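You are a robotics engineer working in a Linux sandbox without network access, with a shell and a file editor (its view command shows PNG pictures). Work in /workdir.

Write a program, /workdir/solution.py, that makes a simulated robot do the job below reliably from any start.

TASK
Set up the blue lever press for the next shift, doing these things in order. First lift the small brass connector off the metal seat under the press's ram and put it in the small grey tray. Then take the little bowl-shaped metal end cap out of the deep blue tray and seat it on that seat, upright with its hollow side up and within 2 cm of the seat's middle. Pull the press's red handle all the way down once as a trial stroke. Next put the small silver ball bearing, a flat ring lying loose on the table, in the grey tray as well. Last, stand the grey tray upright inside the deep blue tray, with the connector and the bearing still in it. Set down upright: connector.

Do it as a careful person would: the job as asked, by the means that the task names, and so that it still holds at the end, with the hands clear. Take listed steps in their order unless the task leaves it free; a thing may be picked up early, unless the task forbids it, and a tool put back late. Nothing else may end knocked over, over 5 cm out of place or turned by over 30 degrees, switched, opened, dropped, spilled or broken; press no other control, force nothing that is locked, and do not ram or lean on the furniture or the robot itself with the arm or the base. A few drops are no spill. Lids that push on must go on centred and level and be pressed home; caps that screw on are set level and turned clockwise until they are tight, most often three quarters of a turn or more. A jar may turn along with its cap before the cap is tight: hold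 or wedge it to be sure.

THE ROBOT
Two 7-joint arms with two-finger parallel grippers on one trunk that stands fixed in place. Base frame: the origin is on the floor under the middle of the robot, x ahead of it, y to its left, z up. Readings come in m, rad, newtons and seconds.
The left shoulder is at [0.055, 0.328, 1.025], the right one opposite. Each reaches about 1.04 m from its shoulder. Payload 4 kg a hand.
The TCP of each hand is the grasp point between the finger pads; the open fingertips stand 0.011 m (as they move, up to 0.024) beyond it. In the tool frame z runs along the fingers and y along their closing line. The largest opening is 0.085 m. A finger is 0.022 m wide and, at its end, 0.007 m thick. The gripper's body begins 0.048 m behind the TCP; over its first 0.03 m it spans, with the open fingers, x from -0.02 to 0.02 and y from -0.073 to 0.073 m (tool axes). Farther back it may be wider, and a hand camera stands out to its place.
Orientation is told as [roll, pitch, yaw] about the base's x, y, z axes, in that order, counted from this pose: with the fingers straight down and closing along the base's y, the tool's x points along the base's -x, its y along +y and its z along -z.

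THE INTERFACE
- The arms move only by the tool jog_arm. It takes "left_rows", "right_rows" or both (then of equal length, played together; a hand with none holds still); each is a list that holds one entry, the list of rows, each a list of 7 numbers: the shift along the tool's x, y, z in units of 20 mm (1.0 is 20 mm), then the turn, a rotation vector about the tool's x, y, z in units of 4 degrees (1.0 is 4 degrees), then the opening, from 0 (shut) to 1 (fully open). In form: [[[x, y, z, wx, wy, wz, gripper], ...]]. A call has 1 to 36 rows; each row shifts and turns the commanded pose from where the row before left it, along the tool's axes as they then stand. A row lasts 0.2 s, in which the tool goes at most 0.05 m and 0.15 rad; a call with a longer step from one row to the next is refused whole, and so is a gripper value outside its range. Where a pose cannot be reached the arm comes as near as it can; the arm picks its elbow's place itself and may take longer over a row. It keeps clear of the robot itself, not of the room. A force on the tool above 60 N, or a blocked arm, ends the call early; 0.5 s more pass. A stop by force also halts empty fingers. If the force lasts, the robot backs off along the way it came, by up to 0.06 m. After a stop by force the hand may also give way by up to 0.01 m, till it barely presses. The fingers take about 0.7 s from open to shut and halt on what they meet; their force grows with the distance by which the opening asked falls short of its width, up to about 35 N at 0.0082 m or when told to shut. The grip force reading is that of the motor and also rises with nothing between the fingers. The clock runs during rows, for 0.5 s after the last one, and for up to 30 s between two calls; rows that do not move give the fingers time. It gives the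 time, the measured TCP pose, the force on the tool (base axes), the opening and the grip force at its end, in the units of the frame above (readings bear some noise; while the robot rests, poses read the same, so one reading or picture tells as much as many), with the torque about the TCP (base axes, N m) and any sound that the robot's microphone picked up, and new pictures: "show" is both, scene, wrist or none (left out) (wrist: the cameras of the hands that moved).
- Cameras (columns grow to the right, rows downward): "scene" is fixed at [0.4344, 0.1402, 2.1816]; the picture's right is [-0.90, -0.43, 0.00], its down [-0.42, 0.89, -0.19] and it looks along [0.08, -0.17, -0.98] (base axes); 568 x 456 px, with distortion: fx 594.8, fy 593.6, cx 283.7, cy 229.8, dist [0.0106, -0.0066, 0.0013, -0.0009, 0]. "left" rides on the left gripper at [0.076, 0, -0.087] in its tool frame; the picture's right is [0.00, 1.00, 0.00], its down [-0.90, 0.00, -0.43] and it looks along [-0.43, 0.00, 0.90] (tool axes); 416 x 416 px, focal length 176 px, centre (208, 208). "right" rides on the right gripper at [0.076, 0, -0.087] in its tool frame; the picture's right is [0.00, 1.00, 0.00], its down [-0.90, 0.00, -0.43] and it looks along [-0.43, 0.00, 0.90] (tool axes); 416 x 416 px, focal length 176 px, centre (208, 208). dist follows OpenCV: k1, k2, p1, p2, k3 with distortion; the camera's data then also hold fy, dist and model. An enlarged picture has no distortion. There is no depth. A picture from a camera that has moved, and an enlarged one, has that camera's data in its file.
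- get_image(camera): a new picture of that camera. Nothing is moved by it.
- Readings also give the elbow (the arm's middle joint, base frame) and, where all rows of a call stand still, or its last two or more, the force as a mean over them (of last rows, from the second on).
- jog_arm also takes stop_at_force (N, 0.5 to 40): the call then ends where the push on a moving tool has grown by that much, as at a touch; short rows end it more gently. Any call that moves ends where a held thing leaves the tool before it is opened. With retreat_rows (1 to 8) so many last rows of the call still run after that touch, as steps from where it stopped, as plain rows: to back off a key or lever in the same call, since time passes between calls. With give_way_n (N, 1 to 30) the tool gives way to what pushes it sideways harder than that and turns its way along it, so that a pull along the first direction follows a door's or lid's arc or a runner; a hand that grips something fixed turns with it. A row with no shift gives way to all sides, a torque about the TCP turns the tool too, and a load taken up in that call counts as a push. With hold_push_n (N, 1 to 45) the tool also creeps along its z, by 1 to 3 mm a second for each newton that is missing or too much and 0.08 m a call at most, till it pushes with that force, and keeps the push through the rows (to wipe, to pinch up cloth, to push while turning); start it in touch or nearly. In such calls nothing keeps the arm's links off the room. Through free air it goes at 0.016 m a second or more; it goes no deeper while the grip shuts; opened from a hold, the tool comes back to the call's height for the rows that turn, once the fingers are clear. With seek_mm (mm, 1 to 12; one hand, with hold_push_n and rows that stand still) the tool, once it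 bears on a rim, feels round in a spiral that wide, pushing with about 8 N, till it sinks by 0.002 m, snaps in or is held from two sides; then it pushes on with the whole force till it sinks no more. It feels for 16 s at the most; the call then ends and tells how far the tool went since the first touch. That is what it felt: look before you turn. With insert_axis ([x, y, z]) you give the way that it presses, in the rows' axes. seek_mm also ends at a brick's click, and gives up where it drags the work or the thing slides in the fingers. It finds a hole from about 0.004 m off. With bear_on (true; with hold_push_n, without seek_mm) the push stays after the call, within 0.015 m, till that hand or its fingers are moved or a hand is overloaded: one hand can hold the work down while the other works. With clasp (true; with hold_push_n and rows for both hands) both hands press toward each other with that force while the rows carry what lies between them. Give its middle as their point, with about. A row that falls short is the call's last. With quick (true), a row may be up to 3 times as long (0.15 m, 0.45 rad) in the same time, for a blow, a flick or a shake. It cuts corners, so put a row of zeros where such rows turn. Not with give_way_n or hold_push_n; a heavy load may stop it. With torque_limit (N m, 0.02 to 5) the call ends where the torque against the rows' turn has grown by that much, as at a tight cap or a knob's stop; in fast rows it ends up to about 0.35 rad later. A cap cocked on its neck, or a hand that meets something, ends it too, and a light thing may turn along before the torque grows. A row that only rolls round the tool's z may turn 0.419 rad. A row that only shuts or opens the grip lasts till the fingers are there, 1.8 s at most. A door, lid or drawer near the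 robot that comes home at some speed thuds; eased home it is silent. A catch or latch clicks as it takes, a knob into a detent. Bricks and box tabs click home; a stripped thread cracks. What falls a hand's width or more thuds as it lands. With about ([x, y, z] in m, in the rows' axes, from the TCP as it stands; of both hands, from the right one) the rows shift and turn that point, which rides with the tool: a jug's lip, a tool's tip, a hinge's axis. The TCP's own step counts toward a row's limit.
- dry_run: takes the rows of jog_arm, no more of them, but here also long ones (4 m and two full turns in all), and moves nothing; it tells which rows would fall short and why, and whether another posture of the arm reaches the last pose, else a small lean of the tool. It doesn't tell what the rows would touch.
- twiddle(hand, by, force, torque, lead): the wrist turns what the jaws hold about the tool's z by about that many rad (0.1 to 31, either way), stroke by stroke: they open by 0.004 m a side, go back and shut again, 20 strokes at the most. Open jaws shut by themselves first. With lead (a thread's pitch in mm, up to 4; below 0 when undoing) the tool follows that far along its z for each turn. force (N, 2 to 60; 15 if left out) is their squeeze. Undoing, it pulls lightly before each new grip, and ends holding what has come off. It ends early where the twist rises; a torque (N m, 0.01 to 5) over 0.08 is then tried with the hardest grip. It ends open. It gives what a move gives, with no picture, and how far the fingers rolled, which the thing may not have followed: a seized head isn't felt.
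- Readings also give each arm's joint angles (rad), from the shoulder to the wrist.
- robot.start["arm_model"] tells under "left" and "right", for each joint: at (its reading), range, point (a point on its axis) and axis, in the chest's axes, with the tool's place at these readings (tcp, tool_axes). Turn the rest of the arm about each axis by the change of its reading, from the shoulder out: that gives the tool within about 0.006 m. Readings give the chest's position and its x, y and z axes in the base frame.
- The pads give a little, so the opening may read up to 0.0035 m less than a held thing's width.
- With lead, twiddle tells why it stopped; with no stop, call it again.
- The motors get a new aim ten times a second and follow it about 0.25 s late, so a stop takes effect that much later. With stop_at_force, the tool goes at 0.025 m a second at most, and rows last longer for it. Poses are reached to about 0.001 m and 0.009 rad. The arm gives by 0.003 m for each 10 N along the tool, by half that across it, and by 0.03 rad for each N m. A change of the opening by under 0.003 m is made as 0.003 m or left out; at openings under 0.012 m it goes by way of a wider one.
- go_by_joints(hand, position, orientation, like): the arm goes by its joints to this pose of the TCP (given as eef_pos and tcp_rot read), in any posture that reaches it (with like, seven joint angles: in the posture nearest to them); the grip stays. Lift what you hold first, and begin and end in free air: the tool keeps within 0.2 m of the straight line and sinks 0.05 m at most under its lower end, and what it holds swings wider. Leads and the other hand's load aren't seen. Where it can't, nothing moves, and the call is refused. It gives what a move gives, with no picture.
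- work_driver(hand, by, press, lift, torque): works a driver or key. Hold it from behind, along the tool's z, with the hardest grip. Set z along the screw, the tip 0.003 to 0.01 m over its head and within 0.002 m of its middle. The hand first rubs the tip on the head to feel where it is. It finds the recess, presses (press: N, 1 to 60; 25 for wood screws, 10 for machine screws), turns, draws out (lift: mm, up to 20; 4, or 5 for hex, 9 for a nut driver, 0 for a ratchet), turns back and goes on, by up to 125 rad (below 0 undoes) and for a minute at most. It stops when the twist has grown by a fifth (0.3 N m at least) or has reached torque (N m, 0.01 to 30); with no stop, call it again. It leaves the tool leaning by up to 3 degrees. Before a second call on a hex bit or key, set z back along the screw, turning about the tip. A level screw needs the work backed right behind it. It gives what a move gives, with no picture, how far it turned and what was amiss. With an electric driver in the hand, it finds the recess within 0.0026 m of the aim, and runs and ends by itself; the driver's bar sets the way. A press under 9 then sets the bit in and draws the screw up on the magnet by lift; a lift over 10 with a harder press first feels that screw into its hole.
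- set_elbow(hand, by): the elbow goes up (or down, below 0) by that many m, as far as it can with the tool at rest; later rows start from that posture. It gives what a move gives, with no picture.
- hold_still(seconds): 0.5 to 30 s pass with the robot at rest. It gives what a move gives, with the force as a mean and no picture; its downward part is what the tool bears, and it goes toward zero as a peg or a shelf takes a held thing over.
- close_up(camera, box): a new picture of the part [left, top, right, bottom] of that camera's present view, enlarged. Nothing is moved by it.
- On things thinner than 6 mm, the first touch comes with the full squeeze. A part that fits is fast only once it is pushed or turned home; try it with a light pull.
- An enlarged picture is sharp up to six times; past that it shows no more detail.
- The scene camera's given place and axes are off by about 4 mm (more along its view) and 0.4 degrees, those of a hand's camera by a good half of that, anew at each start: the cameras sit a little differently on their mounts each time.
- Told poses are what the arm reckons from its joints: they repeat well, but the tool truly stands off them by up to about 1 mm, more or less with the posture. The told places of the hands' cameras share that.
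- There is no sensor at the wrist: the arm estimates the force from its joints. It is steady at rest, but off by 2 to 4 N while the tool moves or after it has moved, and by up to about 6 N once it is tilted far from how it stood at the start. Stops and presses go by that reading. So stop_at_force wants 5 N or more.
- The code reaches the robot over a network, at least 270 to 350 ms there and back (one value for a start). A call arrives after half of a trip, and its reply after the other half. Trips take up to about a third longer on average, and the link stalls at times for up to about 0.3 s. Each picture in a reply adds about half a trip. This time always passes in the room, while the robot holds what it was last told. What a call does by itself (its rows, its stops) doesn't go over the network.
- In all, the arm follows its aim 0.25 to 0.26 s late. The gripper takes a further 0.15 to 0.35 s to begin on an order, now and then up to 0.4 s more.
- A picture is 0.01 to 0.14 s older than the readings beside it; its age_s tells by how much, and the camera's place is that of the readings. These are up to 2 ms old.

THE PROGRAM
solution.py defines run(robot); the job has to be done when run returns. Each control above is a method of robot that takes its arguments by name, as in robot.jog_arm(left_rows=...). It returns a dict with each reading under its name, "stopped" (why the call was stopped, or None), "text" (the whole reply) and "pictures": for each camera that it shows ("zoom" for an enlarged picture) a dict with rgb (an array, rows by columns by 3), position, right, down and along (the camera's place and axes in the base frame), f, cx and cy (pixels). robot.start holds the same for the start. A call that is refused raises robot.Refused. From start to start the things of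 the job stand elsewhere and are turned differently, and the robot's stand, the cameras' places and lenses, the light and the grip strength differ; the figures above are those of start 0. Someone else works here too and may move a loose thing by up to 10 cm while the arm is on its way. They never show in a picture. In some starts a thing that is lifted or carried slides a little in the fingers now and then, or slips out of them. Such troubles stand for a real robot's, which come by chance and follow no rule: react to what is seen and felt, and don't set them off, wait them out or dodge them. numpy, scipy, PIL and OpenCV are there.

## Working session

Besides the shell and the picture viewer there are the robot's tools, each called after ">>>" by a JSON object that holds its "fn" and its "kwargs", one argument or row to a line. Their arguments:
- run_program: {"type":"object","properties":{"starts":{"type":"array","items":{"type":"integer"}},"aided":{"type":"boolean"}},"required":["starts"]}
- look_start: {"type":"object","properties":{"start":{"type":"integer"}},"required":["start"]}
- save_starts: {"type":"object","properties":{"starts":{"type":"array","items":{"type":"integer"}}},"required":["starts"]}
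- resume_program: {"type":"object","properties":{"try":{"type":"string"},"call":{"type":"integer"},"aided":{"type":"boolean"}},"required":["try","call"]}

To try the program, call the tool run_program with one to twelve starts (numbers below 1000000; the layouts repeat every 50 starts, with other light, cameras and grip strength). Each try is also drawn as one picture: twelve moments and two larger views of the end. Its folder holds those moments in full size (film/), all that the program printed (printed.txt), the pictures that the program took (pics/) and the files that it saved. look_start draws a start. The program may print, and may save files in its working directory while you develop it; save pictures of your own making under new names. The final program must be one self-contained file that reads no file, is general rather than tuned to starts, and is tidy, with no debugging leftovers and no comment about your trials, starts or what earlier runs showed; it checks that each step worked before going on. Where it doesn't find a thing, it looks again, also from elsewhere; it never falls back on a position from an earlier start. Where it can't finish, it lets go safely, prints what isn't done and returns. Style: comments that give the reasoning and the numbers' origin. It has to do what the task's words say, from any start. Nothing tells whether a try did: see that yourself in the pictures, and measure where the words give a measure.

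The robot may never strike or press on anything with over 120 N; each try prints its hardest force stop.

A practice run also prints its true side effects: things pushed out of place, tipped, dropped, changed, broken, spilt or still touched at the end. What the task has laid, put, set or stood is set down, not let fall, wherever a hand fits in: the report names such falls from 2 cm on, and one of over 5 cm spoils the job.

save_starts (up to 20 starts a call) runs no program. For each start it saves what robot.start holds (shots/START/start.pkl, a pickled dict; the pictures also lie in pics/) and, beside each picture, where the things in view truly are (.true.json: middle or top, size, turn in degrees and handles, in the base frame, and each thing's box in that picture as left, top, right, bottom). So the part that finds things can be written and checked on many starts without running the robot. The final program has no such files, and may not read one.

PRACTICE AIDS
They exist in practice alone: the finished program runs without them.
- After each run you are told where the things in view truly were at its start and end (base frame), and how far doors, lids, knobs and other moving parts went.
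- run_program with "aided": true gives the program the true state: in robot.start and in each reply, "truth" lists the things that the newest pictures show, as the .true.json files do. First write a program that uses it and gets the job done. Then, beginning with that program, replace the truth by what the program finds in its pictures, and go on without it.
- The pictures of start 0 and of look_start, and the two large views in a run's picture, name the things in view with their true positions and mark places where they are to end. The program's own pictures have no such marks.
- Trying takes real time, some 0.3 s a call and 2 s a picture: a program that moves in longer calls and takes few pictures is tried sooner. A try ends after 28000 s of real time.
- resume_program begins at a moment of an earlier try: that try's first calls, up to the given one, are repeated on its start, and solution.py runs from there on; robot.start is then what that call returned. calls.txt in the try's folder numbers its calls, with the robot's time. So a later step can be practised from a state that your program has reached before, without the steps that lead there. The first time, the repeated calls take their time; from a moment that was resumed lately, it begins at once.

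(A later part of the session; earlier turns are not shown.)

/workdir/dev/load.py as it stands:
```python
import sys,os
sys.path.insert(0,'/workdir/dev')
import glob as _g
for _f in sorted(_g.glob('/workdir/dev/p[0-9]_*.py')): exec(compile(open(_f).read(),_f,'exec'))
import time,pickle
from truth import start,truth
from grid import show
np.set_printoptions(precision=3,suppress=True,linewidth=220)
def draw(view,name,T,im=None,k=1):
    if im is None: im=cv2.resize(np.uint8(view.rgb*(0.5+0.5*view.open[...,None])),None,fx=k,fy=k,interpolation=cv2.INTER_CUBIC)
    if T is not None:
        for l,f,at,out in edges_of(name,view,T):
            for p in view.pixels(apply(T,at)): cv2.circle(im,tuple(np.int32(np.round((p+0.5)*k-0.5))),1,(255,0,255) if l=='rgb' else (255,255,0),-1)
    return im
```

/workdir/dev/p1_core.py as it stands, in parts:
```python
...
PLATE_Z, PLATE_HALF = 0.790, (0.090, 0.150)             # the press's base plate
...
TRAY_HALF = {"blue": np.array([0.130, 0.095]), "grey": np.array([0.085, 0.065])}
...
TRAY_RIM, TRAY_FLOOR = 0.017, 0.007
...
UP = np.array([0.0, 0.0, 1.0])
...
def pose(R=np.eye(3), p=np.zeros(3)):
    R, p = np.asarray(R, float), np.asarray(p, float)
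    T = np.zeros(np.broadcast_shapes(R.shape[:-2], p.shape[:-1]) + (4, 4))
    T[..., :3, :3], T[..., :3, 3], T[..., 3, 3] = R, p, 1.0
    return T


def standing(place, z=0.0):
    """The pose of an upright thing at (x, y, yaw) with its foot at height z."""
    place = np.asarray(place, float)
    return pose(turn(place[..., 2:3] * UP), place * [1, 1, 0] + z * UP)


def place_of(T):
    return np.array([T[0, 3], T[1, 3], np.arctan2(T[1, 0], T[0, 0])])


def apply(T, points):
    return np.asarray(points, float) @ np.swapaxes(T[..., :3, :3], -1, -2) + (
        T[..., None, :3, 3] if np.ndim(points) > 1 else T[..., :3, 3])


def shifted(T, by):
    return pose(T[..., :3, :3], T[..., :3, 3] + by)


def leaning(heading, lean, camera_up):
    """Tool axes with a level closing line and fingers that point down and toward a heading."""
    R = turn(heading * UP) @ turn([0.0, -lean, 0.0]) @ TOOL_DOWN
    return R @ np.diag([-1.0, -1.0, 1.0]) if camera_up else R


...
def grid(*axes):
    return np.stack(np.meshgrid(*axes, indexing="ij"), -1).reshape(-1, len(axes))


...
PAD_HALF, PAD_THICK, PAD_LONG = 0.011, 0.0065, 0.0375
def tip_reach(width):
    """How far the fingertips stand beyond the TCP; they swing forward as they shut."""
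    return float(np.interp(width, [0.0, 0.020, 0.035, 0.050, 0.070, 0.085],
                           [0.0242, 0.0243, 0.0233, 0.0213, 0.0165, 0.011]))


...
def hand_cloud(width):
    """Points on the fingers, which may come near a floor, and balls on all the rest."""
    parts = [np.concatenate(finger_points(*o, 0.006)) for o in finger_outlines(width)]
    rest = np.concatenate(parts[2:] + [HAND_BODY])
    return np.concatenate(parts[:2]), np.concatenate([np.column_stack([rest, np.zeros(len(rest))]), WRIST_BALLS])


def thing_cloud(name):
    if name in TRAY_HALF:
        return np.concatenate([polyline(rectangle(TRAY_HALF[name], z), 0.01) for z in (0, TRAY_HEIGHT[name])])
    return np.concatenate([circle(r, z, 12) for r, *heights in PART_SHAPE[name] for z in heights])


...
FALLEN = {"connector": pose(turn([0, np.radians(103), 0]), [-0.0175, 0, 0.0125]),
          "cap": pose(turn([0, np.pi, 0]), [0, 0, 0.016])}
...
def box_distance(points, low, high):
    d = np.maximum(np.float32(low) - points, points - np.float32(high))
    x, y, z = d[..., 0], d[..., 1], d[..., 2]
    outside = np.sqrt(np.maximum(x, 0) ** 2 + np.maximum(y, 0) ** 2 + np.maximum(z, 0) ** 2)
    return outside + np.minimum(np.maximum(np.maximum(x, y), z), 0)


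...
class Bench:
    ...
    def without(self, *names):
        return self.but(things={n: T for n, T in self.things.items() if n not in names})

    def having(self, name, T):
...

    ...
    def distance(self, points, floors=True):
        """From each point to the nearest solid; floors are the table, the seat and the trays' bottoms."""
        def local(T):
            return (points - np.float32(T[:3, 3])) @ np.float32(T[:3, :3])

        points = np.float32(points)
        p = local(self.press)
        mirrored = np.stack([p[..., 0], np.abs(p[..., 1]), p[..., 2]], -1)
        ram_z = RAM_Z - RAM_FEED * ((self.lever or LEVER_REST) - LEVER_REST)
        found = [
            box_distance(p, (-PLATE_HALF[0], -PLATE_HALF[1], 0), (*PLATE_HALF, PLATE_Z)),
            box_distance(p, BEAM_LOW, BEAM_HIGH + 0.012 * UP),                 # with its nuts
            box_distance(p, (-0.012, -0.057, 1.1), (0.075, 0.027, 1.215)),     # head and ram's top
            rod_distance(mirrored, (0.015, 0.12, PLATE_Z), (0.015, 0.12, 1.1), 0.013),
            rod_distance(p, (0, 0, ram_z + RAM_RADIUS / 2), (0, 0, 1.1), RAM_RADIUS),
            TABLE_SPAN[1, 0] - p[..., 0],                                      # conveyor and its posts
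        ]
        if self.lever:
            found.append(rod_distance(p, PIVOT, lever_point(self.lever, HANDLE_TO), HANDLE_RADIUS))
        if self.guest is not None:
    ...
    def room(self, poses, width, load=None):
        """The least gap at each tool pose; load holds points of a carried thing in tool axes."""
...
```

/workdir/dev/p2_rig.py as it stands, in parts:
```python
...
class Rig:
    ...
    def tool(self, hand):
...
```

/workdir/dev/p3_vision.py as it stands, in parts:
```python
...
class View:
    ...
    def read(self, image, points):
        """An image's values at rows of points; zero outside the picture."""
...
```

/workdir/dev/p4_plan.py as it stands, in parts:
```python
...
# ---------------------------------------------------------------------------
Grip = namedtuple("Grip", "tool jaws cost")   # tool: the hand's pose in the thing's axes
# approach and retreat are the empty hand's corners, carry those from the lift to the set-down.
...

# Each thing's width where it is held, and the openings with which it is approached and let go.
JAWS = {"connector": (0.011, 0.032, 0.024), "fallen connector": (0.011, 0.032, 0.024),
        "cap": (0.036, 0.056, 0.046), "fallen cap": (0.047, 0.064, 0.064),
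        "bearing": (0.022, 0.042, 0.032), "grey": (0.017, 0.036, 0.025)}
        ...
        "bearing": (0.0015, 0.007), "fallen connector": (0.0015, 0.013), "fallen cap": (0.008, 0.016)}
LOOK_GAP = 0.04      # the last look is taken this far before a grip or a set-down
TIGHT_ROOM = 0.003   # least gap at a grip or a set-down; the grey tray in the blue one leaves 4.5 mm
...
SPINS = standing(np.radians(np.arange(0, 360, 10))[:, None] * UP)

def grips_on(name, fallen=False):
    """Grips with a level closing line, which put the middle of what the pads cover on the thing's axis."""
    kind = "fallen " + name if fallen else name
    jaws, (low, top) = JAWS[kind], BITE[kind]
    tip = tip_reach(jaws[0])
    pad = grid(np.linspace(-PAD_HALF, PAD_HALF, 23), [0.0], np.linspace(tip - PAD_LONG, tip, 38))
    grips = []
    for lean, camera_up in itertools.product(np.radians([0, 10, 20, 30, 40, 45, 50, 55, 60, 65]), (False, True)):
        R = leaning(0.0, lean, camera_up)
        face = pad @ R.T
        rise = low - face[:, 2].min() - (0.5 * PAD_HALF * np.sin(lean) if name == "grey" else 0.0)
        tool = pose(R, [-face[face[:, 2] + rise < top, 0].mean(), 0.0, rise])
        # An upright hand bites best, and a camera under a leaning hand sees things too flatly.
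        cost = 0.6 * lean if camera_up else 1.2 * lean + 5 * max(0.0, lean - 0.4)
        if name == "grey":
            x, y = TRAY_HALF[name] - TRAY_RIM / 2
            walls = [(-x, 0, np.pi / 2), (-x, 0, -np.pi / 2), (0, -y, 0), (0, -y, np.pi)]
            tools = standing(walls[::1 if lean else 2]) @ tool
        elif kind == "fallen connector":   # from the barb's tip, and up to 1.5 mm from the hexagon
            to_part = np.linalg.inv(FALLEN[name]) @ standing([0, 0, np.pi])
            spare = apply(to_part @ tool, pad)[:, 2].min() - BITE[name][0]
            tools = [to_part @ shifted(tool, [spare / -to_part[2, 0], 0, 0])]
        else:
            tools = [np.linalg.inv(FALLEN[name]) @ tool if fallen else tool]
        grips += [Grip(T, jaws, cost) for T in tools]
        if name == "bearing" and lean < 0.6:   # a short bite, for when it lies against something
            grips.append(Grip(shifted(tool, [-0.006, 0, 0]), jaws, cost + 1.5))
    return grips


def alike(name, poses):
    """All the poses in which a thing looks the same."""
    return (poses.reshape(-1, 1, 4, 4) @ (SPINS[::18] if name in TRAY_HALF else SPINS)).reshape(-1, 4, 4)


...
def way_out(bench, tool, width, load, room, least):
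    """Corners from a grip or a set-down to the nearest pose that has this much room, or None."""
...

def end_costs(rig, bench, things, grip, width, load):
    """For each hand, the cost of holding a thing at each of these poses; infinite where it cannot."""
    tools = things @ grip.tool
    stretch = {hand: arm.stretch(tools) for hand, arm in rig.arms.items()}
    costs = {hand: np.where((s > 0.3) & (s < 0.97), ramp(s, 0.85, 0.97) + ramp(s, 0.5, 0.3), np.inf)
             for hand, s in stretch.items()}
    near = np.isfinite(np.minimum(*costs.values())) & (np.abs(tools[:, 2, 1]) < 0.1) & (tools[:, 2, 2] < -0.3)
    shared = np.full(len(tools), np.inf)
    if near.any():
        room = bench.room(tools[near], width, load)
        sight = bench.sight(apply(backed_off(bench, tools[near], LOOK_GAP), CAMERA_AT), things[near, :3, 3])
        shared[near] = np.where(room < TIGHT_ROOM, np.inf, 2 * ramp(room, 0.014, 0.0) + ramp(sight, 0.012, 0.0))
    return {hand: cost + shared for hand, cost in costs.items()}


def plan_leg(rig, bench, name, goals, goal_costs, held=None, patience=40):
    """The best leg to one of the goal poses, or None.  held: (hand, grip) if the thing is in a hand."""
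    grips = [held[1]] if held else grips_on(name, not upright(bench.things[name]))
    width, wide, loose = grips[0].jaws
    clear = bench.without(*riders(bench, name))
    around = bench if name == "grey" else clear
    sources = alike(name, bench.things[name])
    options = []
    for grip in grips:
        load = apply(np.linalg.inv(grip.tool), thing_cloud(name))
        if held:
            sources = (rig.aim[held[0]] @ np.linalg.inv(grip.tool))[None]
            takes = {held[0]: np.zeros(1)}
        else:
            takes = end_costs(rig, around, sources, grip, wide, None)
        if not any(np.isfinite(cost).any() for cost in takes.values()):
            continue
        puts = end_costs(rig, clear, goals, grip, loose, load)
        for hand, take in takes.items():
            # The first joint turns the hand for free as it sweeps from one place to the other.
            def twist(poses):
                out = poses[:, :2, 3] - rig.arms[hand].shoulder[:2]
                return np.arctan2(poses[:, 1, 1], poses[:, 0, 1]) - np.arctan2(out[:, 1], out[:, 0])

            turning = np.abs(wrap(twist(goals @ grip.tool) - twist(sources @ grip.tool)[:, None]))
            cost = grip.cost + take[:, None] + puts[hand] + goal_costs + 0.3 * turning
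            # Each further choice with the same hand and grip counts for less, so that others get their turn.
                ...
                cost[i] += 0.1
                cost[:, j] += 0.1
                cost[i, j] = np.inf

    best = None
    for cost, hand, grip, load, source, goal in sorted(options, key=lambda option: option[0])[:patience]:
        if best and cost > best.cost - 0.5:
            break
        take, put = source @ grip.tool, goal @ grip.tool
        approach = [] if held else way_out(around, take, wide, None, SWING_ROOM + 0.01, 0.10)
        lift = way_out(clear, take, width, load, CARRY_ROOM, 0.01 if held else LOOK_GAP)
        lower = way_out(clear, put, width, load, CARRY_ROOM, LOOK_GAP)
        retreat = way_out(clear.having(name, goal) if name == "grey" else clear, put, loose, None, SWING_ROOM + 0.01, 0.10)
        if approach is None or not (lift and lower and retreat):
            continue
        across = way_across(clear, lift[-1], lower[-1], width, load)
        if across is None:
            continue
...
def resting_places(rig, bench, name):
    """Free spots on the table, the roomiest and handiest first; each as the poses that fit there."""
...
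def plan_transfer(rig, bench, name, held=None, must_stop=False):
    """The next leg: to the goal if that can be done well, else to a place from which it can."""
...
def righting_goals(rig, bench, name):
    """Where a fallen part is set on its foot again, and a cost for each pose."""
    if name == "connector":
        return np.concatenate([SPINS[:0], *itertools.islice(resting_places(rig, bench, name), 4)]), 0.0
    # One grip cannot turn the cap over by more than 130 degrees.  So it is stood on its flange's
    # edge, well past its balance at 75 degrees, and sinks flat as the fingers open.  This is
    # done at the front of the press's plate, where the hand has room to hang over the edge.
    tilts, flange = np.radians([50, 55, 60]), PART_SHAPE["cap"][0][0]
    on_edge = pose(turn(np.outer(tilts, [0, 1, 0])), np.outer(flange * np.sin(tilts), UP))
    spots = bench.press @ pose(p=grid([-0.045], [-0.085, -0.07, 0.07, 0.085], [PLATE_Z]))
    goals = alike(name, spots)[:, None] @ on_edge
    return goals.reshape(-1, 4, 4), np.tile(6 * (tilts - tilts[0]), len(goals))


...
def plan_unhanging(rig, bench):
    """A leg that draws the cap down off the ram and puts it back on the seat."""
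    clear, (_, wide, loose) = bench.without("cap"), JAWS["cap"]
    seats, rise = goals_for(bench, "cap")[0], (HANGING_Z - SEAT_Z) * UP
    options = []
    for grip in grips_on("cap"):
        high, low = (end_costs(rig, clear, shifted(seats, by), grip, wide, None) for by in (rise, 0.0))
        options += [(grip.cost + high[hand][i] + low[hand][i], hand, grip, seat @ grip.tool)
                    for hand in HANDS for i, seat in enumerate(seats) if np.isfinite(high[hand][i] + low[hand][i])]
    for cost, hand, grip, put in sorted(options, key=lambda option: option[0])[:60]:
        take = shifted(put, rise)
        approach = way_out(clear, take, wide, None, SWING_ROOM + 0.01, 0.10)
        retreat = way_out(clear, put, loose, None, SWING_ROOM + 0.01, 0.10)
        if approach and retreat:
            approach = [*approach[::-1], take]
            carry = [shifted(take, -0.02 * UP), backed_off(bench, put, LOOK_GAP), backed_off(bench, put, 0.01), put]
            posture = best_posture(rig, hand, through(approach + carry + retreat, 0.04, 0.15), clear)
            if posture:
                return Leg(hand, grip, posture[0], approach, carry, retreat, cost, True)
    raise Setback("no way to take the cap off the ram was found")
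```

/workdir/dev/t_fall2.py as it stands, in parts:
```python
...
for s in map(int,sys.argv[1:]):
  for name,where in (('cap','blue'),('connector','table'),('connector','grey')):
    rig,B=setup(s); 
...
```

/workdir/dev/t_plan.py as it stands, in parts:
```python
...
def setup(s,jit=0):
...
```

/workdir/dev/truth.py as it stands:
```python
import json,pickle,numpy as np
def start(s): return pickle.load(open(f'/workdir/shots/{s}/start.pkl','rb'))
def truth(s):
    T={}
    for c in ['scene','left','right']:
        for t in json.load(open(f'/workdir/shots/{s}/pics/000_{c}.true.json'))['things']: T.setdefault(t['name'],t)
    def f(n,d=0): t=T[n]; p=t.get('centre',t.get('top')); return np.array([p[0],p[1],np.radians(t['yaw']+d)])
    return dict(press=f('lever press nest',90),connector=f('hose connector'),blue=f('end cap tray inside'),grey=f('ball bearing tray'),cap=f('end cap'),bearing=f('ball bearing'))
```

```bash
cd /workdir/dev; cat > t_f3.py <<'EOF'
from t_plan import *
rig,B=setup(0); B=B.without('connector'); 
stops=next(resting_places(rig,B,'cap'))@FALLEN['cap']
C=B.without('cap'); goals,gc=righting_goals(rig,B,'cap')
for g in grips_on('cap',True):
    load=apply(np.linalg.inv(g.tool),thing_cloud('cap'))
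    a=C.room(stops@g.tool,g.jaws[1]).max(); t=goals@g.tool; ok=(t[:,2,2]<-0.3)
    r=C.room(t[ok],g.jaws[2],load) if ok.any() else np.zeros(1)
    r2=C.room(t[ok],g.jaws[2]) if ok.any() else np.zeros(1)
    print('%.0f'%np.degrees(np.arccos(g.tool[2,2])),g.tool[2,0]<0,'take room %.4f'%a,ok.sum(),'put %.4f %.4f'%(r.max(),r2.max()))
rng=np.random.default_rng(0)
for s in (0,2,13,22):
  rig,B=setup(s)
  for k in range(6):
    B.things['connector']=(B.things['grey']@standing([*rng.uniform(-.02,.02,2),rng.uniform(0,7)],.007) if k<3 else B.press@standing([-.14,rng.uniform(-.1,.1),rng.uniform(0,7)],.75))@FALLEN['connector']
    C=B.without('connector'); T=B.things['connector']
    print(s,k,np.array([C.room((T@g.tool)[None],g.jaws[1])[0] for g in grips_on('connector',True)[:10]])*1e3, C.distance(apply(T,thing_cloud('connector')),False).min(), bool(plan_transfer(rig,B,'connector')))
EOF
python t_f3.py
```

```text
0 True take room 0.0448 0 put 0.0000 0.0000
0 False take room 0.0448 0 put 0.0000 0.0000
10 False take room 0.0436 0 put 0.0000 0.0000
10 True take room 0.0436 0 put 0.0000 0.0000
20 False take room 0.0411 0 put 0.0000 0.0000
20 True take room 0.0411 0 put 0.0000 0.0000
30 False take room 0.0374 0 put 0.0000 0.0000
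30 True take room 0.0374 0 put 0.0000 0.0000
40 False take room 0.0309 0 put 0.0000 0.0000
40 True take room 0.0326 0 put 0.0000 0.0000
45 False take room 0.0198 0 put 0.0000 0.0000
45 True take room 0.0291 0 put 0.0000 0.0000
50 False take room 0.0086 0 put 0.0000 0.0000
50 True take room 0.0254 0 put 0.0000 0.0000
55 False take room -0.0027 0 put 0.0000 0.0000
55 True take room 0.0216 0 put 0.0000 0.0000
60 False take room -0.0140 0 put 0.0000 0.0000
60 True take room 0.0162 0 put 0.0000 0.0000
65 False take room -0.0254 0 put 0.0000 0.0000
65 True take room 0.0062 0 put 0.0000 0.0000
0 0 [ 7.367  7.367  9.047  9.047  6.629  6.629  2.491  2.491 -2.612 -2.612] 0.02299695420265198 True
0 1 [ 4.203  4.203  4.191  4.191  2.181  2.181 -1.406 -1.406 -6.059 -6.059] 0.025174030616879464 True
0 2 [ 9.421  9.421  9.282  9.282  5.726  5.726  1.192  1.192 -3.761 -3.761] 0.018876345410943032 True
0 3 [  8.274   8.274  -8.846  -8.846 -48.142 -48.142 -63.837 -63.837 -48.271 -48.271] 0.03207668662071228 False
0 4 [ 14.367  14.367 -16.53  -16.53  -49.359 -49.359 -44.243 -44.243 -29.703 -29.703] 0.031193524599075317 False
0 5 [ 6.756  6.756  5.547  5.547  2.529  2.529 -0.808 -0.808 -5.761 -5.761] 0.03820648789405823 False
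2 0 [ 7.417  7.417  8.574  8.574  5.642  5.642  1.192  1.192 -4.91  -4.91 ] 0.013644422918558122 False
2 1 [ 9.003  9.003  8.214  8.214  5.46   5.46   1.55   1.55  -2.612 -2.612] 0.030438547536730767 False
2 2 [10.311 10.311  9.052  9.052  6.409  6.409  2.491  2.491 -3.404 -3.404] 0.020692940384149552 False
2 3 [28.247 28.247 31.5   31.5   31.771 31.771 28.295 28.295 23.765 23.765] 0.028795704245567322 True
2 4 [  8.143   8.143  -8.48   -8.48  -40.884 -40.884  -4.847  -4.847  -6.91   -6.91 ] 0.03213226795196533 False
2 5 [8.564 8.564 9.938 9.938 9.061 9.061 8.936 8.936 8.039 8.039] 0.03615233302116394 True
13 0 [10.673 10.673  8.897  8.897  5.015  5.015 -0.107 -0.107 -6.059 -6.059] 0.022322866648435594 True
13 1 [ 8.203  8.203  6.613  6.613  2.672  2.672 -1.406 -1.406 -7.235 -7.235] 0.02774708117544651 True
13 2 [-15.572 -15.572 -16.639 -16.639 -16.725 -16.725 -16.502 -16.502 -16.487 -16.487] 0.022763194099068643 False
13 3 [  0.13    0.755  -3.235  -8.545  -2.233 -15.916 -13.279 -16.792 -16.969 -16.969] 0.029721498489379883 False
13 4 [ -2.145   0.755 -11.597  -8.545  -4.596 -14.973 -16.838 -16.838 -16.821 -16.821] 0.031010910868644714 False
13 5 [ -5.846  -5.846 -11.822 -11.822 -10.556 -10.556 -12.812 -12.812 -10.746 -10.746] 0.028938181698322296 False
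22 0 [  5.082   5.082   2.631   3.649 -10.845   0.771 -16.744  -9.865 -16.911 -16.771] 0.018419468358159066 True
22 1 [ 9.054  9.054 11.71  11.71   7.332  7.332  2.491  2.491 -3.761 -3.761] 0.014052677482366563 True
22 2 [-14.203 -14.203 -15.888 -15.888 -16.024 -16.024 -15.673 -15.673 -15.648 -15.648] 0.020934562712907792 False
22 3 [  6.431   6.431   5.046   5.046 -12.635 -12.635 -20.975 -20.975 -13.428 -13.428] 0.03651164472103119 False
22 4 [  7.091   7.091  -3.617  -3.617 -41.674 -41.674 -48.108 -48.108 -38.762 -38.762] 0.03295597434043884 True
22 5 [ 11.972  11.972 -14.848 -14.848 -49.359 -49.359 -49.532 -49.532 -46.438 -46.438] 0.03137264400720596 False
```

```bash
cd /workdir/dev; cat > ed.py <<'EOF'
def sub(f,a,b,n=1):
    s=open(f).read(); assert s.count(a)>=1,(f,a); 
    if n==1: assert s.count(a)==1,(f,a,s.count(a))
    open(f,'w').write(s.replace(a,b))
def between(f,a,b,new):
    s=open(f).read(); i=s.index(a); j=s.index(b,i) if b else len(s); open(f,'w').write(s[:i]+new+s[j:])
EOF
python - <<'EOF'
from ed import *
f='p4_plan.py'
between(f,'# Each thing\'s width where','LOOK_GAP','''# What the jaws may take: its width, the openings with which it is approached and let go, and the
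# heights between which the pads bear on it.
Bite = namedtuple("Bite", "width wide loose low top")
BITES = {
    "connector": Bite(0.011, 0.032, 0.024, 0.012, 0.036),    # the barb, above the hexagon
    "cap": Bite(0.036, 0.056, 0.046, 0.007, 0.016),          # the cup, above the flange
    "bearing": Bite(0.022, 0.042, 0.032, 0.0015, 0.007),
    "grey": Bite(0.017, 0.036, 0.025, 0.033, 0.045),         # the lip of a wall
    "upturned flange": Bite(0.047, 0.064, 0.064, 0.008, 0.016),
    "lying barb": Bite(0.011, 0.026, 0.024, 0.0015, 0.013),
    "lying hexagon": Bite(0.023, 0.036, 0.034, 0.004, 0.016),
    "lying length": Bite(0.0375, 0.052, 0.048, 0.0015, 0.016),
}
''')
sub(f,'"tool jaws cost")','"tool bite cost")')
between(f,'def grips_on(name','def alike(','''def pad_points(width):
    tip = tip_reach(width)
    return grid(np.linspace(-PAD_HALF, PAD_HALF, 23), [0.0], np.linspace(tip - PAD_LONG, tip, 38))


def level_grips(kind, frames=SPINS[:1], extra_cost=0.0):
    """Grips that close along a frame's y and put the middle of what the pads cover on its z axis."""
    bite, grips = BITES[kind], []
    for lean, camera_up in itertools.product(np.radians([0, 10, 20, 30, 40, 45, 50, 55, 60, 65]), (False, True)):
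        R = leaning(0.0, lean, camera_up)
        face = pad_points(bite.width) @ R.T
        rise = bite.low - face[:, 2].min() - (0.5 * PAD_HALF * np.sin(lean) if kind == "grey" else 0.0)
        tool = pose(R, [-face[face[:, 2] + rise < bite.top, 0].mean(), 0.0, rise])
        # An upright hand bites best, and a camera under a leaning hand sees things too flatly.
        cost = 0.6 * lean if camera_up else 1.2 * lean + 5 * max(0.0, lean - 0.4)
        grips += [Grip(frame @ tool, bite, cost + extra_cost) for frame in frames]
    return grips


def grips_on(name, fallen=False):
    if name == "grey":
        x, y = TRAY_HALF[name] - TRAY_RIM / 2
        return level_grips(name, standing([(-x, 0, np.pi / 2), (-x, 0, -np.pi / 2), (0, -y, 0), (0, -y, np.pi)]))
    if name == "bearing":   # with a short bite too, for when it lies against something
        return level_grips(name) + level_grips(name, standing([(-0.006, 0, 0)]), 1.5)[:8]
    if not fallen:
        return level_grips(name)
    floor = np.linalg.inv(FALLEN[name])
    if name == "cap":
        return level_grips("upturned flange", [floor])
    # Only a grip from the barb's tip can stand the connector up.  The others fetch it out of a tight spot.
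    grips = (level_grips("lying hexagon", floor @ standing([(-0.012, 0, 0)]), 1.0)
             + level_grips("lying length", floor @ standing([(-0.001, 0, np.pi / 2), (-0.001, 0, -np.pi / 2)]), 2.0))
    for grip in level_grips("lying barb", floor @ standing([(0, 0, np.pi)])):
        spare = apply(grip.tool, pad_points(grip.bite.width))[:, 2].min() - BITES[name].low
        grips.append(grip._replace(tool=shifted(grip.tool, -spare * floor[:3, 0] / floor[2, 0])))
    return grips


''')
sub(f,'''    width, wide, loose = grips[0].jaws
''','')
sub(f,'''takes = end_costs(rig, around, sources, grip, wide, None)''','''takes = end_costs(rig, around, sources, grip, grip.bite.wide, None)''')
sub(f,'''        puts = end_costs(rig, clear, goals, grip, loose, load)
''','''        puts = end_costs(rig, clear, goals, grip, grip.bite.loose, load)
''')
sub(f,'''        take, put = source @ grip.tool, goal @ grip.tool
''','''        take, put, (width, wide, loose) = source @ grip.tool, goal @ grip.tool, grip.bite[:3]
''')
sub(f,'''        room = bench.room(tools[near], width, load)
''','''        room = bench.room(tools[near], width, load)
        # Fingers may come near the floor, but not under the thing's lowest point.
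        lowest = apply(things[near], thing_cloud(name))[..., 2].min(1)
        room[apply(tools[near], hand_cloud(width)[0])[..., 2].min(1) < lowest + 0.001] = 0.0
''')
sub(f,'def end_costs(rig, bench, things,','def end_costs(rig, bench, name, things,')
sub(f,'end_costs(rig, around, sources','end_costs(rig, around, name, sources')
sub(f,'end_costs(rig, clear, goals','end_costs(rig, clear, name, goals')
sub(f,'end_costs(rig, clear, shifted(seats','end_costs(rig, clear, "cap", shifted(seats')
sub(f,'''clear, (_, wide, loose) = bench.without("cap"), JAWS["cap"]''','''clear, (_, wide, loose, _, _) = bench.without("cap"), BITES["cap"]''')
sub(f,'np.outer(tilts, [0, 1, 0])','np.outer(tilts, [0, -1, 0])')
EOF
(python t_fall2.py 0 1 2 3 4 & python t_fall2.py 11 13 15 17 22; wait)
```

```text
0 cap blue: | FAIL 26s
11 cap blue: | FAIL 26s
0 connector table: | l 55u->48d tilt 0 c1.5 0s | l 0d->0d tilt 0 c0.4 2s
0 connector grey: | l 0d->0d tilt 103 c5.7 4s | r 55u->48d tilt 0 c1.9 0s | l 10u->10u tilt 0 c0.3 2s
11 connector table: | FAIL 9s
11 connector grey: | l 10u->10u tilt 103 c4.0 1s | l 55u->48d tilt 0 c1.0 0s | l 10u->10u tilt 0 c0.3 1s
1 cap blue: | FAIL 24s
13 cap blue: | FAIL 21s
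1 connector table: | r 20u->20u tilt 103 c5.6 1s | r 55u->48d tilt 0 c2.6 1s | l 20u->20u tilt 0 c0.5 1s
1 connector grey: | l 16u->55u tilt 103 c9.0 3s | r 55u->48d tilt 0 c1.3 0s | l 20u->20u tilt 0 c0.5 1s
13 connector table: | FAIL 16s
13 connector grey: | l 10u->10u tilt 103 c6.3 1s | r 40d->63u tilt 0 c2.8 0s | r 10d->10d tilt 0 c0.5 3s
2 cap blue: | FAIL 27s
2 connector table: | l 40u->40u tilt 103 c7.0 2s | r 40d->63u tilt 0 c4.0 0s | l 30u->30u tilt 0 c1.7 1s
2 connector grey: | FAIL 2s
15 cap blue: | FAIL 25s
15 connector table: | l 0d->0d tilt 103 c5.6 1s | l 55u->48d tilt 0 c2.6 1s | l 0d->0d tilt 0 c0.3 2s
15 connector grey: | l 10u->10u tilt 103 c5.2 7s | l 55u->48d tilt 0 c1.5 0s | l 0d->0d tilt 0 c0.2 2s
3 cap blue: | FAIL 25s
3 connector table: | r 0d->0d tilt 103 c6.4 12s | r 40d->63u tilt 0 c3.4 0s | l 10u->10u tilt 0 c0.4 1s
3 connector grey: | l 10u->10u tilt 103 c4.8 1s | l 55u->48d tilt 0 c1.7 0s | l 10u->10u tilt 0 c0.4 2s
17 cap blue: | FAIL 25s
17 connector table: | r 40d->63u tilt 0 c5.5 0s | l 20u->20u tilt 0 c1.1 1s
17 connector grey: | l 20u->20u tilt 103 c5.0 1s | l 55u->48d tilt 0 c1.8 0s | l 30u->30u tilt 0 c0.9 1s
4 cap blue: | FAIL 23s
22 cap blue: | FAIL 22s
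4 connector table: | r 0d->0d tilt 103 c7.1 4s | r 40d->63u tilt 0 c4.1 1s | l 20u->20u tilt 0 c0.7 2s
4 connector grey: | l 0d->0d tilt 103 c5.7 2s | l 55u->48d tilt 0 c2.7 1s | l 20u->20u tilt 0 c0.5 1s
22 connector table: | l 30u->30u tilt 103 c8.0 6s | l 55u->48d tilt 0 c2.8 1s | l 10u->10u tilt 0 c0.5 2s
22 connector grey: | l 10u->10u tilt 103 c4.6 1s | l 55u->48d tilt 0 c1.3 0s | l 10u->10u tilt 0 c0.4 1s
```

```bash
cd /workdir/dev; cat > t_f3.py <<'EOF'
from t_plan import *
rig,B=setup(0); B=B.without('connector'); 
stops=next(resting_places(rig,B,'cap'))@FALLEN['cap']
C=B.without('cap'); goals,gc=righting_goals(rig,B,'cap')
for g in grips_on('cap',True)[10:]:
    load=apply(np.linalg.inv(g.tool),thing_cloud('cap'))
    a=C.room(stops@g.tool,g.bite[1]).max(); t=goals@g.tool; ok=(t[:,2,2]<-0.3)
    r=C.room(t[ok],g.bite[2],load) if ok.any() else np.zeros(1)
    r2=C.room(t[ok],g.bite[2]) if ok.any() else np.zeros(1)
    print('%.0f'%np.degrees(np.arccos(g.tool[2,2])),g.tool[2,0]<0,'take room %.4f'%a,ok.sum(),'put %.4f %.4f'%(r.max(),r2.max()))
EOF
python t_f3.py
```

```text
45 False take room 0.0198 0 put 0.0000 0.0000
45 True take room 0.0291 0 put 0.0000 0.0000
50 False take room 0.0086 144 put 0.0007 0.0041
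50 True take room 0.0254 144 put -0.0037 -0.0037
55 False take room -0.0027 288 put 0.0007 0.0043
55 True take room 0.0216 288 put 0.0007 0.0043
60 False take room -0.0140 432 put 0.0007 0.0045
60 True take room 0.0162 432 put 0.0007 0.0045
65 False take room -0.0254 432 put 0.0007 0.0045
65 True take room 0.0062 432 put 0.0007 0.0045
```

```bash
cd /workdir/dev; python - <<'EOF'
from ed import *
sub('p1_core.py','''            box_distance(p, (-PLATE_HALF[0], -PLATE_HALF[1], 0), (*PLATE_HALF, PLATE_Z)),
''','''            box_distance(p, (-PLATE_HALF[0], -PLATE_HALF[1], 0), (*PLATE_HALF, PLATE_Z - (0 if floors else 0.005))),
''')
sub('p1_core.py','''floors are the table, the seat and the trays' bottoms."""''','''floors are what things stand on."""''')
EOF
python t_f3.py; sed -i "s/for name,where in (('cap','blue'),('connector','table'),('connector','grey')):/for name,where in eval(os.environ.get('W',\"[('cap','blue')]\")):/" t_fall2.py;  (python t_fall2.py 0 1 2 3 4 5 6 7 & python t_fall2.py 11 13 15 17 22 23 25; wait)
```

```text
45 False take room 0.0198 0 put 0.0000 0.0000
45 True take room 0.0291 0 put 0.0000 0.0000
50 False take room 0.0086 144 put 0.0057 0.0091
50 True take room 0.0254 144 put -0.0037 -0.0037
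55 False take room -0.0027 288 put 0.0057 0.0093
55 True take room 0.0216 288 put 0.0057 0.0093
60 False take room -0.0140 432 put 0.0057 0.0095
60 True take room 0.0162 432 put 0.0057 0.0095
65 False take room -0.0254 432 put 0.0057 0.0095
65 True take room 0.0062 432 put 0.0057 0.0095
0 cap blue: | r 10u->10u tilt 180 c6.3 2s | l 60u->65d tilt 55 c3.3 0s | r 55u->55u tilt 0 c0.9 0s
11 cap blue: | FAIL 28s
13 cap blue: | r 10u->10u tilt 180 c6.2 3s | r 60u->65d tilt 55 c3.2 0s | r 55u->55u tilt 0 c0.9 0s
1 cap blue: | FAIL 31s
2 cap blue: | r 20u->20u tilt 180 c6.4 2s | l 60u->65d tilt 55 c3.4 0s | r 55u->55u tilt 0 c1.0 0s
3 cap blue: | l 10u->10u tilt 180 c6.4 2s | l 60u->65d tilt 55 c3.4 0s | r 55u->55u tilt 0 c1.0 0s
4 cap blue: | r 10u->10u tilt 180 c6.6 2s | r 60u->65d tilt 55 c3.6 1s | r 60u->60u tilt 0 c1.2 0s
5 cap blue: | r 10u->10u tilt 180 c6.4 2s | r 60u->65d tilt 55 c3.4 0s | r 60u->60u tilt 0 c1.0 0s
6 cap blue: | r 0d->0d tilt 180 c7.3 1s | l 60u->65d tilt 55 c4.3 0s | r 60u->60u tilt 0 c2.0 0s
15 cap blue: | FAIL 33s
17 cap blue: | r 0d->0d tilt 180 c6.6 2s | r 60u->65d tilt 55 c3.6 0s | r 60u->60u tilt 0 c1.2 0s
7 cap blue: | FAIL 25s
22 cap blue: | FAIL 28s
23 cap blue: | l 10u->10u tilt 180 c7.1 2s | l 60u->65d tilt 55 c4.1 1s | r 55u->55u tilt 0 c1.0 0s
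25 cap blue: | l 10u->10u tilt 180 c6.9 2s | l 60u->65d tilt 55 c3.9 1s | r 55u->55u tilt 0 c1.0 0s
```

```bash
cd /workdir/dev; cat > t_f3.py <<'EOF'
from t_plan import *
for s in (1,7,11,15,22):
    rig,B=setup(s); B=B.without('connector'); B.things['cap']=B.things['cap']@FALLEN['cap']
    stops=next(resting_places(rig,B,'cap'))@FALLEN['cap']
    a=plan_leg(rig,B,'cap',stops,0.0); b=plan_leg(rig,B.having('cap',stops[0]),'cap',*righting_goals(rig,B,'cap'))
    loc=lambda n:place_of(np.linalg.inv(B.press)@B.things[n])*[1,1,57.3]
    print(s,bool(a),bool(b),(np.linalg.inv(B.things['blue'])@B.things['cap'])[:2,3],'blue',loc('blue'),'grey',loc('grey'),'press',place_of(B.press)*[1,1,57.3])
print(np.array([(np.linalg.inv(B.things['blue'])@B.things['cap'])[:2,3] for s in range(30) for B in [setup(s)[1]]]).T)
EOF
python t_f3.py
```

```text
1 True False [-0.002 -0.028] blue [ -0.349  -0.024 -35.003] grey [ -0.398   0.317 -29.002] press [  0.82   -0.283 -45.003]
7 True True [-0.003 -0.029] blue [  -0.239   -0.177 -150.011] grey [  -0.327    0.084 -153.011] press [ 0.88 -0.02  0.  ]
11 True False [-0.002 -0.029] blue [-0.202  0.002 85.006] grey [-0.484  0.319 88.006] press [  0.82   -0.212 -45.003]
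15 True False [-0.002 -0.029] blue [-0.338 -0.231 29.002] grey [ -0.307   0.222 -17.001] press [0.78 0.43 0.  ]
22 True False [-0.002 -0.028] blue [-0.344 -0.175 94.007] grey [-0.284  0.09  13.001] press [  0.82   -0.212 -45.003]
[[-0.002 -0.002 -0.002 -0.002 -0.002 -0.001 -0.002 -0.003 -0.002 -0.002 -0.001 -0.002 -0.002 -0.002 -0.002 -0.002 -0.002 -0.002 -0.002 -0.002 -0.001 -0.002 -0.002 -0.002 -0.002 -0.002 -0.002 -0.002 -0.002 -0.002]
 [-0.028 -0.028 -0.028 -0.029 -0.028 -0.028 -0.028 -0.029 -0.029 -0.028 -0.029 -0.029 -0.028 -0.028 -0.029 -0.029 -0.028 -0.029 -0.028 -0.028 -0.028 -0.028 -0.028 -0.028 -0.029 -0.028 -0.029 -0.029 -0.028 -0.029]]
```

```bash
cd /workdir/dev; cat > t_f3.py <<'EOF'
from t_plan import *
import load as M
for s in (1,7,11,15,22):
    rig,B=setup(s); B=B.without('connector'); B.things['cap']=B.things['cap']@FALLEN['cap']
    stops=next(resting_places(rig,B,'cap'))@FALLEN['cap']
    cnt={}
    for fn in ('way_out','way_across','best_posture'):
        def mk(fn,g=getattr(M,'_'+fn,None) or getattr(M,fn)):
            setattr(M,'_'+fn,g)
            def f(*a,**k):
                r=g(*a,**k); cnt[fn,r is not None]=cnt.get((fn,r is not None),0)+1; return r
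            return f
        setattr(M,fn,mk(fn))
    b=plan_leg(rig,B.having('cap',stops[0]),'cap',*righting_goals(rig,B,'cap'),patience=200)
    print(s,b and b.cost,cnt)
EOF
python t_f3.py
```

```text
1 None {}
7 4.352586922571334 {('way_out', True): 73, ('way_out', False): 31, ('way_across', True): 1, ('best_posture', True): 1}
11 None {}
15 None {('way_out', True): 89, ('way_out', False): 63}
22 8.014701401383299 {('way_out', True): 164, ('way_out', False): 72, ('way_across', True): 1, ('best_posture', True): 1}
```

```bash
cd /workdir/dev; python - <<'EOF'
from ed import *
between('p4_plan.py','def backed_off(','def way_out(','''def in_press(bench, tools):
    local = (tools[..., :2, 3] - bench.press[:2, 3]) @ bench.press[:2, :2]
    return np.all(np.abs(local) < PLATE_HALF, -1, keepdims=True)


def backed_off(bench, tools, by):
    """Poses on the way out: straight up, but in the press 1 cm up and then back along the fingers."""
    first = min(by, 0.01)
    return shifted(tools, first * UP + (by - first) * np.where(in_press(bench, tools), -tools[..., :3, 2], UP))


''')
EOF
python t_f3.py; cat > t_f4.py <<'EOF'
from t_plan import *
for s in (1,11):
    rig,B=setup(s); B=B.without('connector'); B.things['cap']=B.things['cap']@FALLEN['cap']
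    stops=next(resting_places(rig,B,'cap'))@FALLEN['cap']
    C=B.without('cap'); goals,gc=righting_goals(rig,B,'cap')
    for g in grips_on('cap',True)[13::2]:
        load=apply(np.linalg.inv(g.tool),thing_cloud('cap'))
        a=end_costs(rig,C,'cap',stops,g,g.bite[1],None); b=end_costs(rig,C,'cap',goals,g,g.bite[2],load)
        print(s,{h:(np.isfinite(a[h]).sum(),np.isfinite(b[h]).sum()) for h in a},C.room(goals@g.tool,g.bite[2],load).max())
EOF
python t_f4.py
```

```text
1 None {}
7 3.42758360565118 {('way_out', True): 7, ('way_out', False): 1, ('way_across', True): 1, ('best_posture', True): 1}
11 None {}
15 3.400276735629647 {('way_out', True): 19, ('way_across', True): 3, ('best_posture', True): 3, ('way_out', False): 5}
22 3.956781271992844 {('way_out', True): 43, ('way_out', False): 33, ('way_across', True): 2, ('best_posture', True): 1, ('best_posture', False): 1}
1 {'left': (np.int64(0), np.int64(0)), 'right': (np.int64(0), np.int64(0))} -0.0037452885881066322
1 {'left': (np.int64(0), np.int64(7)), 'right': (np.int64(0), np.int64(11))} 0.0056934356689453125
1 {'left': (np.int64(0), np.int64(13)), 'right': (np.int64(0), np.int64(22))} 0.0056934356689453125
1 {'left': (np.int64(0), np.int64(13)), 'right': (np.int64(0), np.int64(23))} 0.0056934356689453125
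11 {'left': (np.int64(23), np.int64(0)), 'right': (np.int64(14), np.int64(0))} -0.0037452885881066322
11 {'left': (np.int64(22), np.int64(0)), 'right': (np.int64(12), np.int64(0))} -0.002875782549381256
11 {'left': (np.int64(21), np.int64(0)), 'right': (np.int64(12), np.int64(0))} -0.002836860716342926
11 {'left': (np.int64(21), np.int64(0)), 'right': (np.int64(12), np.int64(0))} -0.0027693212032318115
```

```bash
cd /workdir/dev; python - <<'EOF'
from ed import *
sub('p4_plan.py','grid([-0.045], [-0.085, -0.07, 0.07, 0.085], [PLATE_Z])','grid([-0.05], [-0.10, -0.07, 0.07, 0.10], [PLATE_Z])')
EOF
(python t_fall2.py 1 7 8 9 10 12 14 16 & python t_fall2.py 11 15 22 18 19 20 21 24; wait)
```

```text
11 cap blue: | r 0d->0d tilt 180 c10.1 1s | r 50d->70u tilt 60 c7.1 0s | r 60u->60u tilt 0 c4.1 0s
15 cap blue: | l 10u->10u tilt 180 c6.3 2s | l 60u->65d tilt 55 c3.3 0s | l 55u->55u tilt 0 c0.9 0s
1 cap blue: | r 10u->10u tilt 180 c6.4 3s | r 60u->65d tilt 55 c3.4 1s | r 55u->55u tilt 0 c0.9 0s
7 cap blue: | r 40u->40u tilt 180 c6.3 1s | l 60u->65d tilt 55 c3.3 0s | r 55u->55u tilt 0 c0.9 0s
22 cap blue: | l 0d->0d tilt 180 c6.5 1s | r 60u->65d tilt 55 c3.5 0s | r 55u->55u tilt 0 c0.9 0s
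8 cap blue: | r 10u->10u tilt 180 c6.6 2s | l 60u->65d tilt 55 c3.6 0s | r 55u->55u tilt 0 c0.9 0s
18 cap blue: | l 0d->0d tilt 180 c5.9 3s | l 60u->65d tilt 55 c2.9 0s | l 55u->55u tilt 0 c1.0 0s
9 cap blue: | r 0d->0d tilt 180 c7.0 4s | r 60u->65d tilt 55 c4.0 1s | r 55u->55u tilt 0 c0.9 0s
19 cap blue: | r 20u->20u tilt 180 c6.9 3s | r 55u->65d tilt 60 c3.9 1s | r 55u->55u tilt 0 c0.9 0s
10 cap blue: | r 10u->10u tilt 180 c6.3 1s | r 60u->65d tilt 55 c3.3 0s | r 55u->55u tilt 0 c0.9 0s
20 cap blue: | r 0d->0d tilt 180 c6.6 1s | r 60u->65d tilt 55 c3.6 0s | r 55u->55u tilt 0 c1.0 0s
12 cap blue: | r 10u->10u tilt 180 c7.5 4s | r 60u->65d tilt 55 c4.5 1s | r 55u->55u tilt 0 c0.9 0s
21 cap blue: | r 20u->20u tilt 180 c6.9 6s | r 55u->65d tilt 60 c3.8 1s | r 55u->55u tilt 0 c0.9 0s
24 cap blue: | r 20u->20u tilt 180 c6.4 2s | l 60u->65d tilt 55 c3.4 0s | r 55u->55u tilt 0 c0.9 0s
14 cap blue: | l 0d->0d tilt 180 c6.5 4s | r 60u->65d tilt 55 c3.5 0s | r 55u->55u tilt 0 c0.9 0s
16 cap blue: | l 10u->10u tilt 180 c5.9 1s | r 60u->65d tilt 55 c2.9 0s | r 55u->55u tilt 0 c0.9 0s
```

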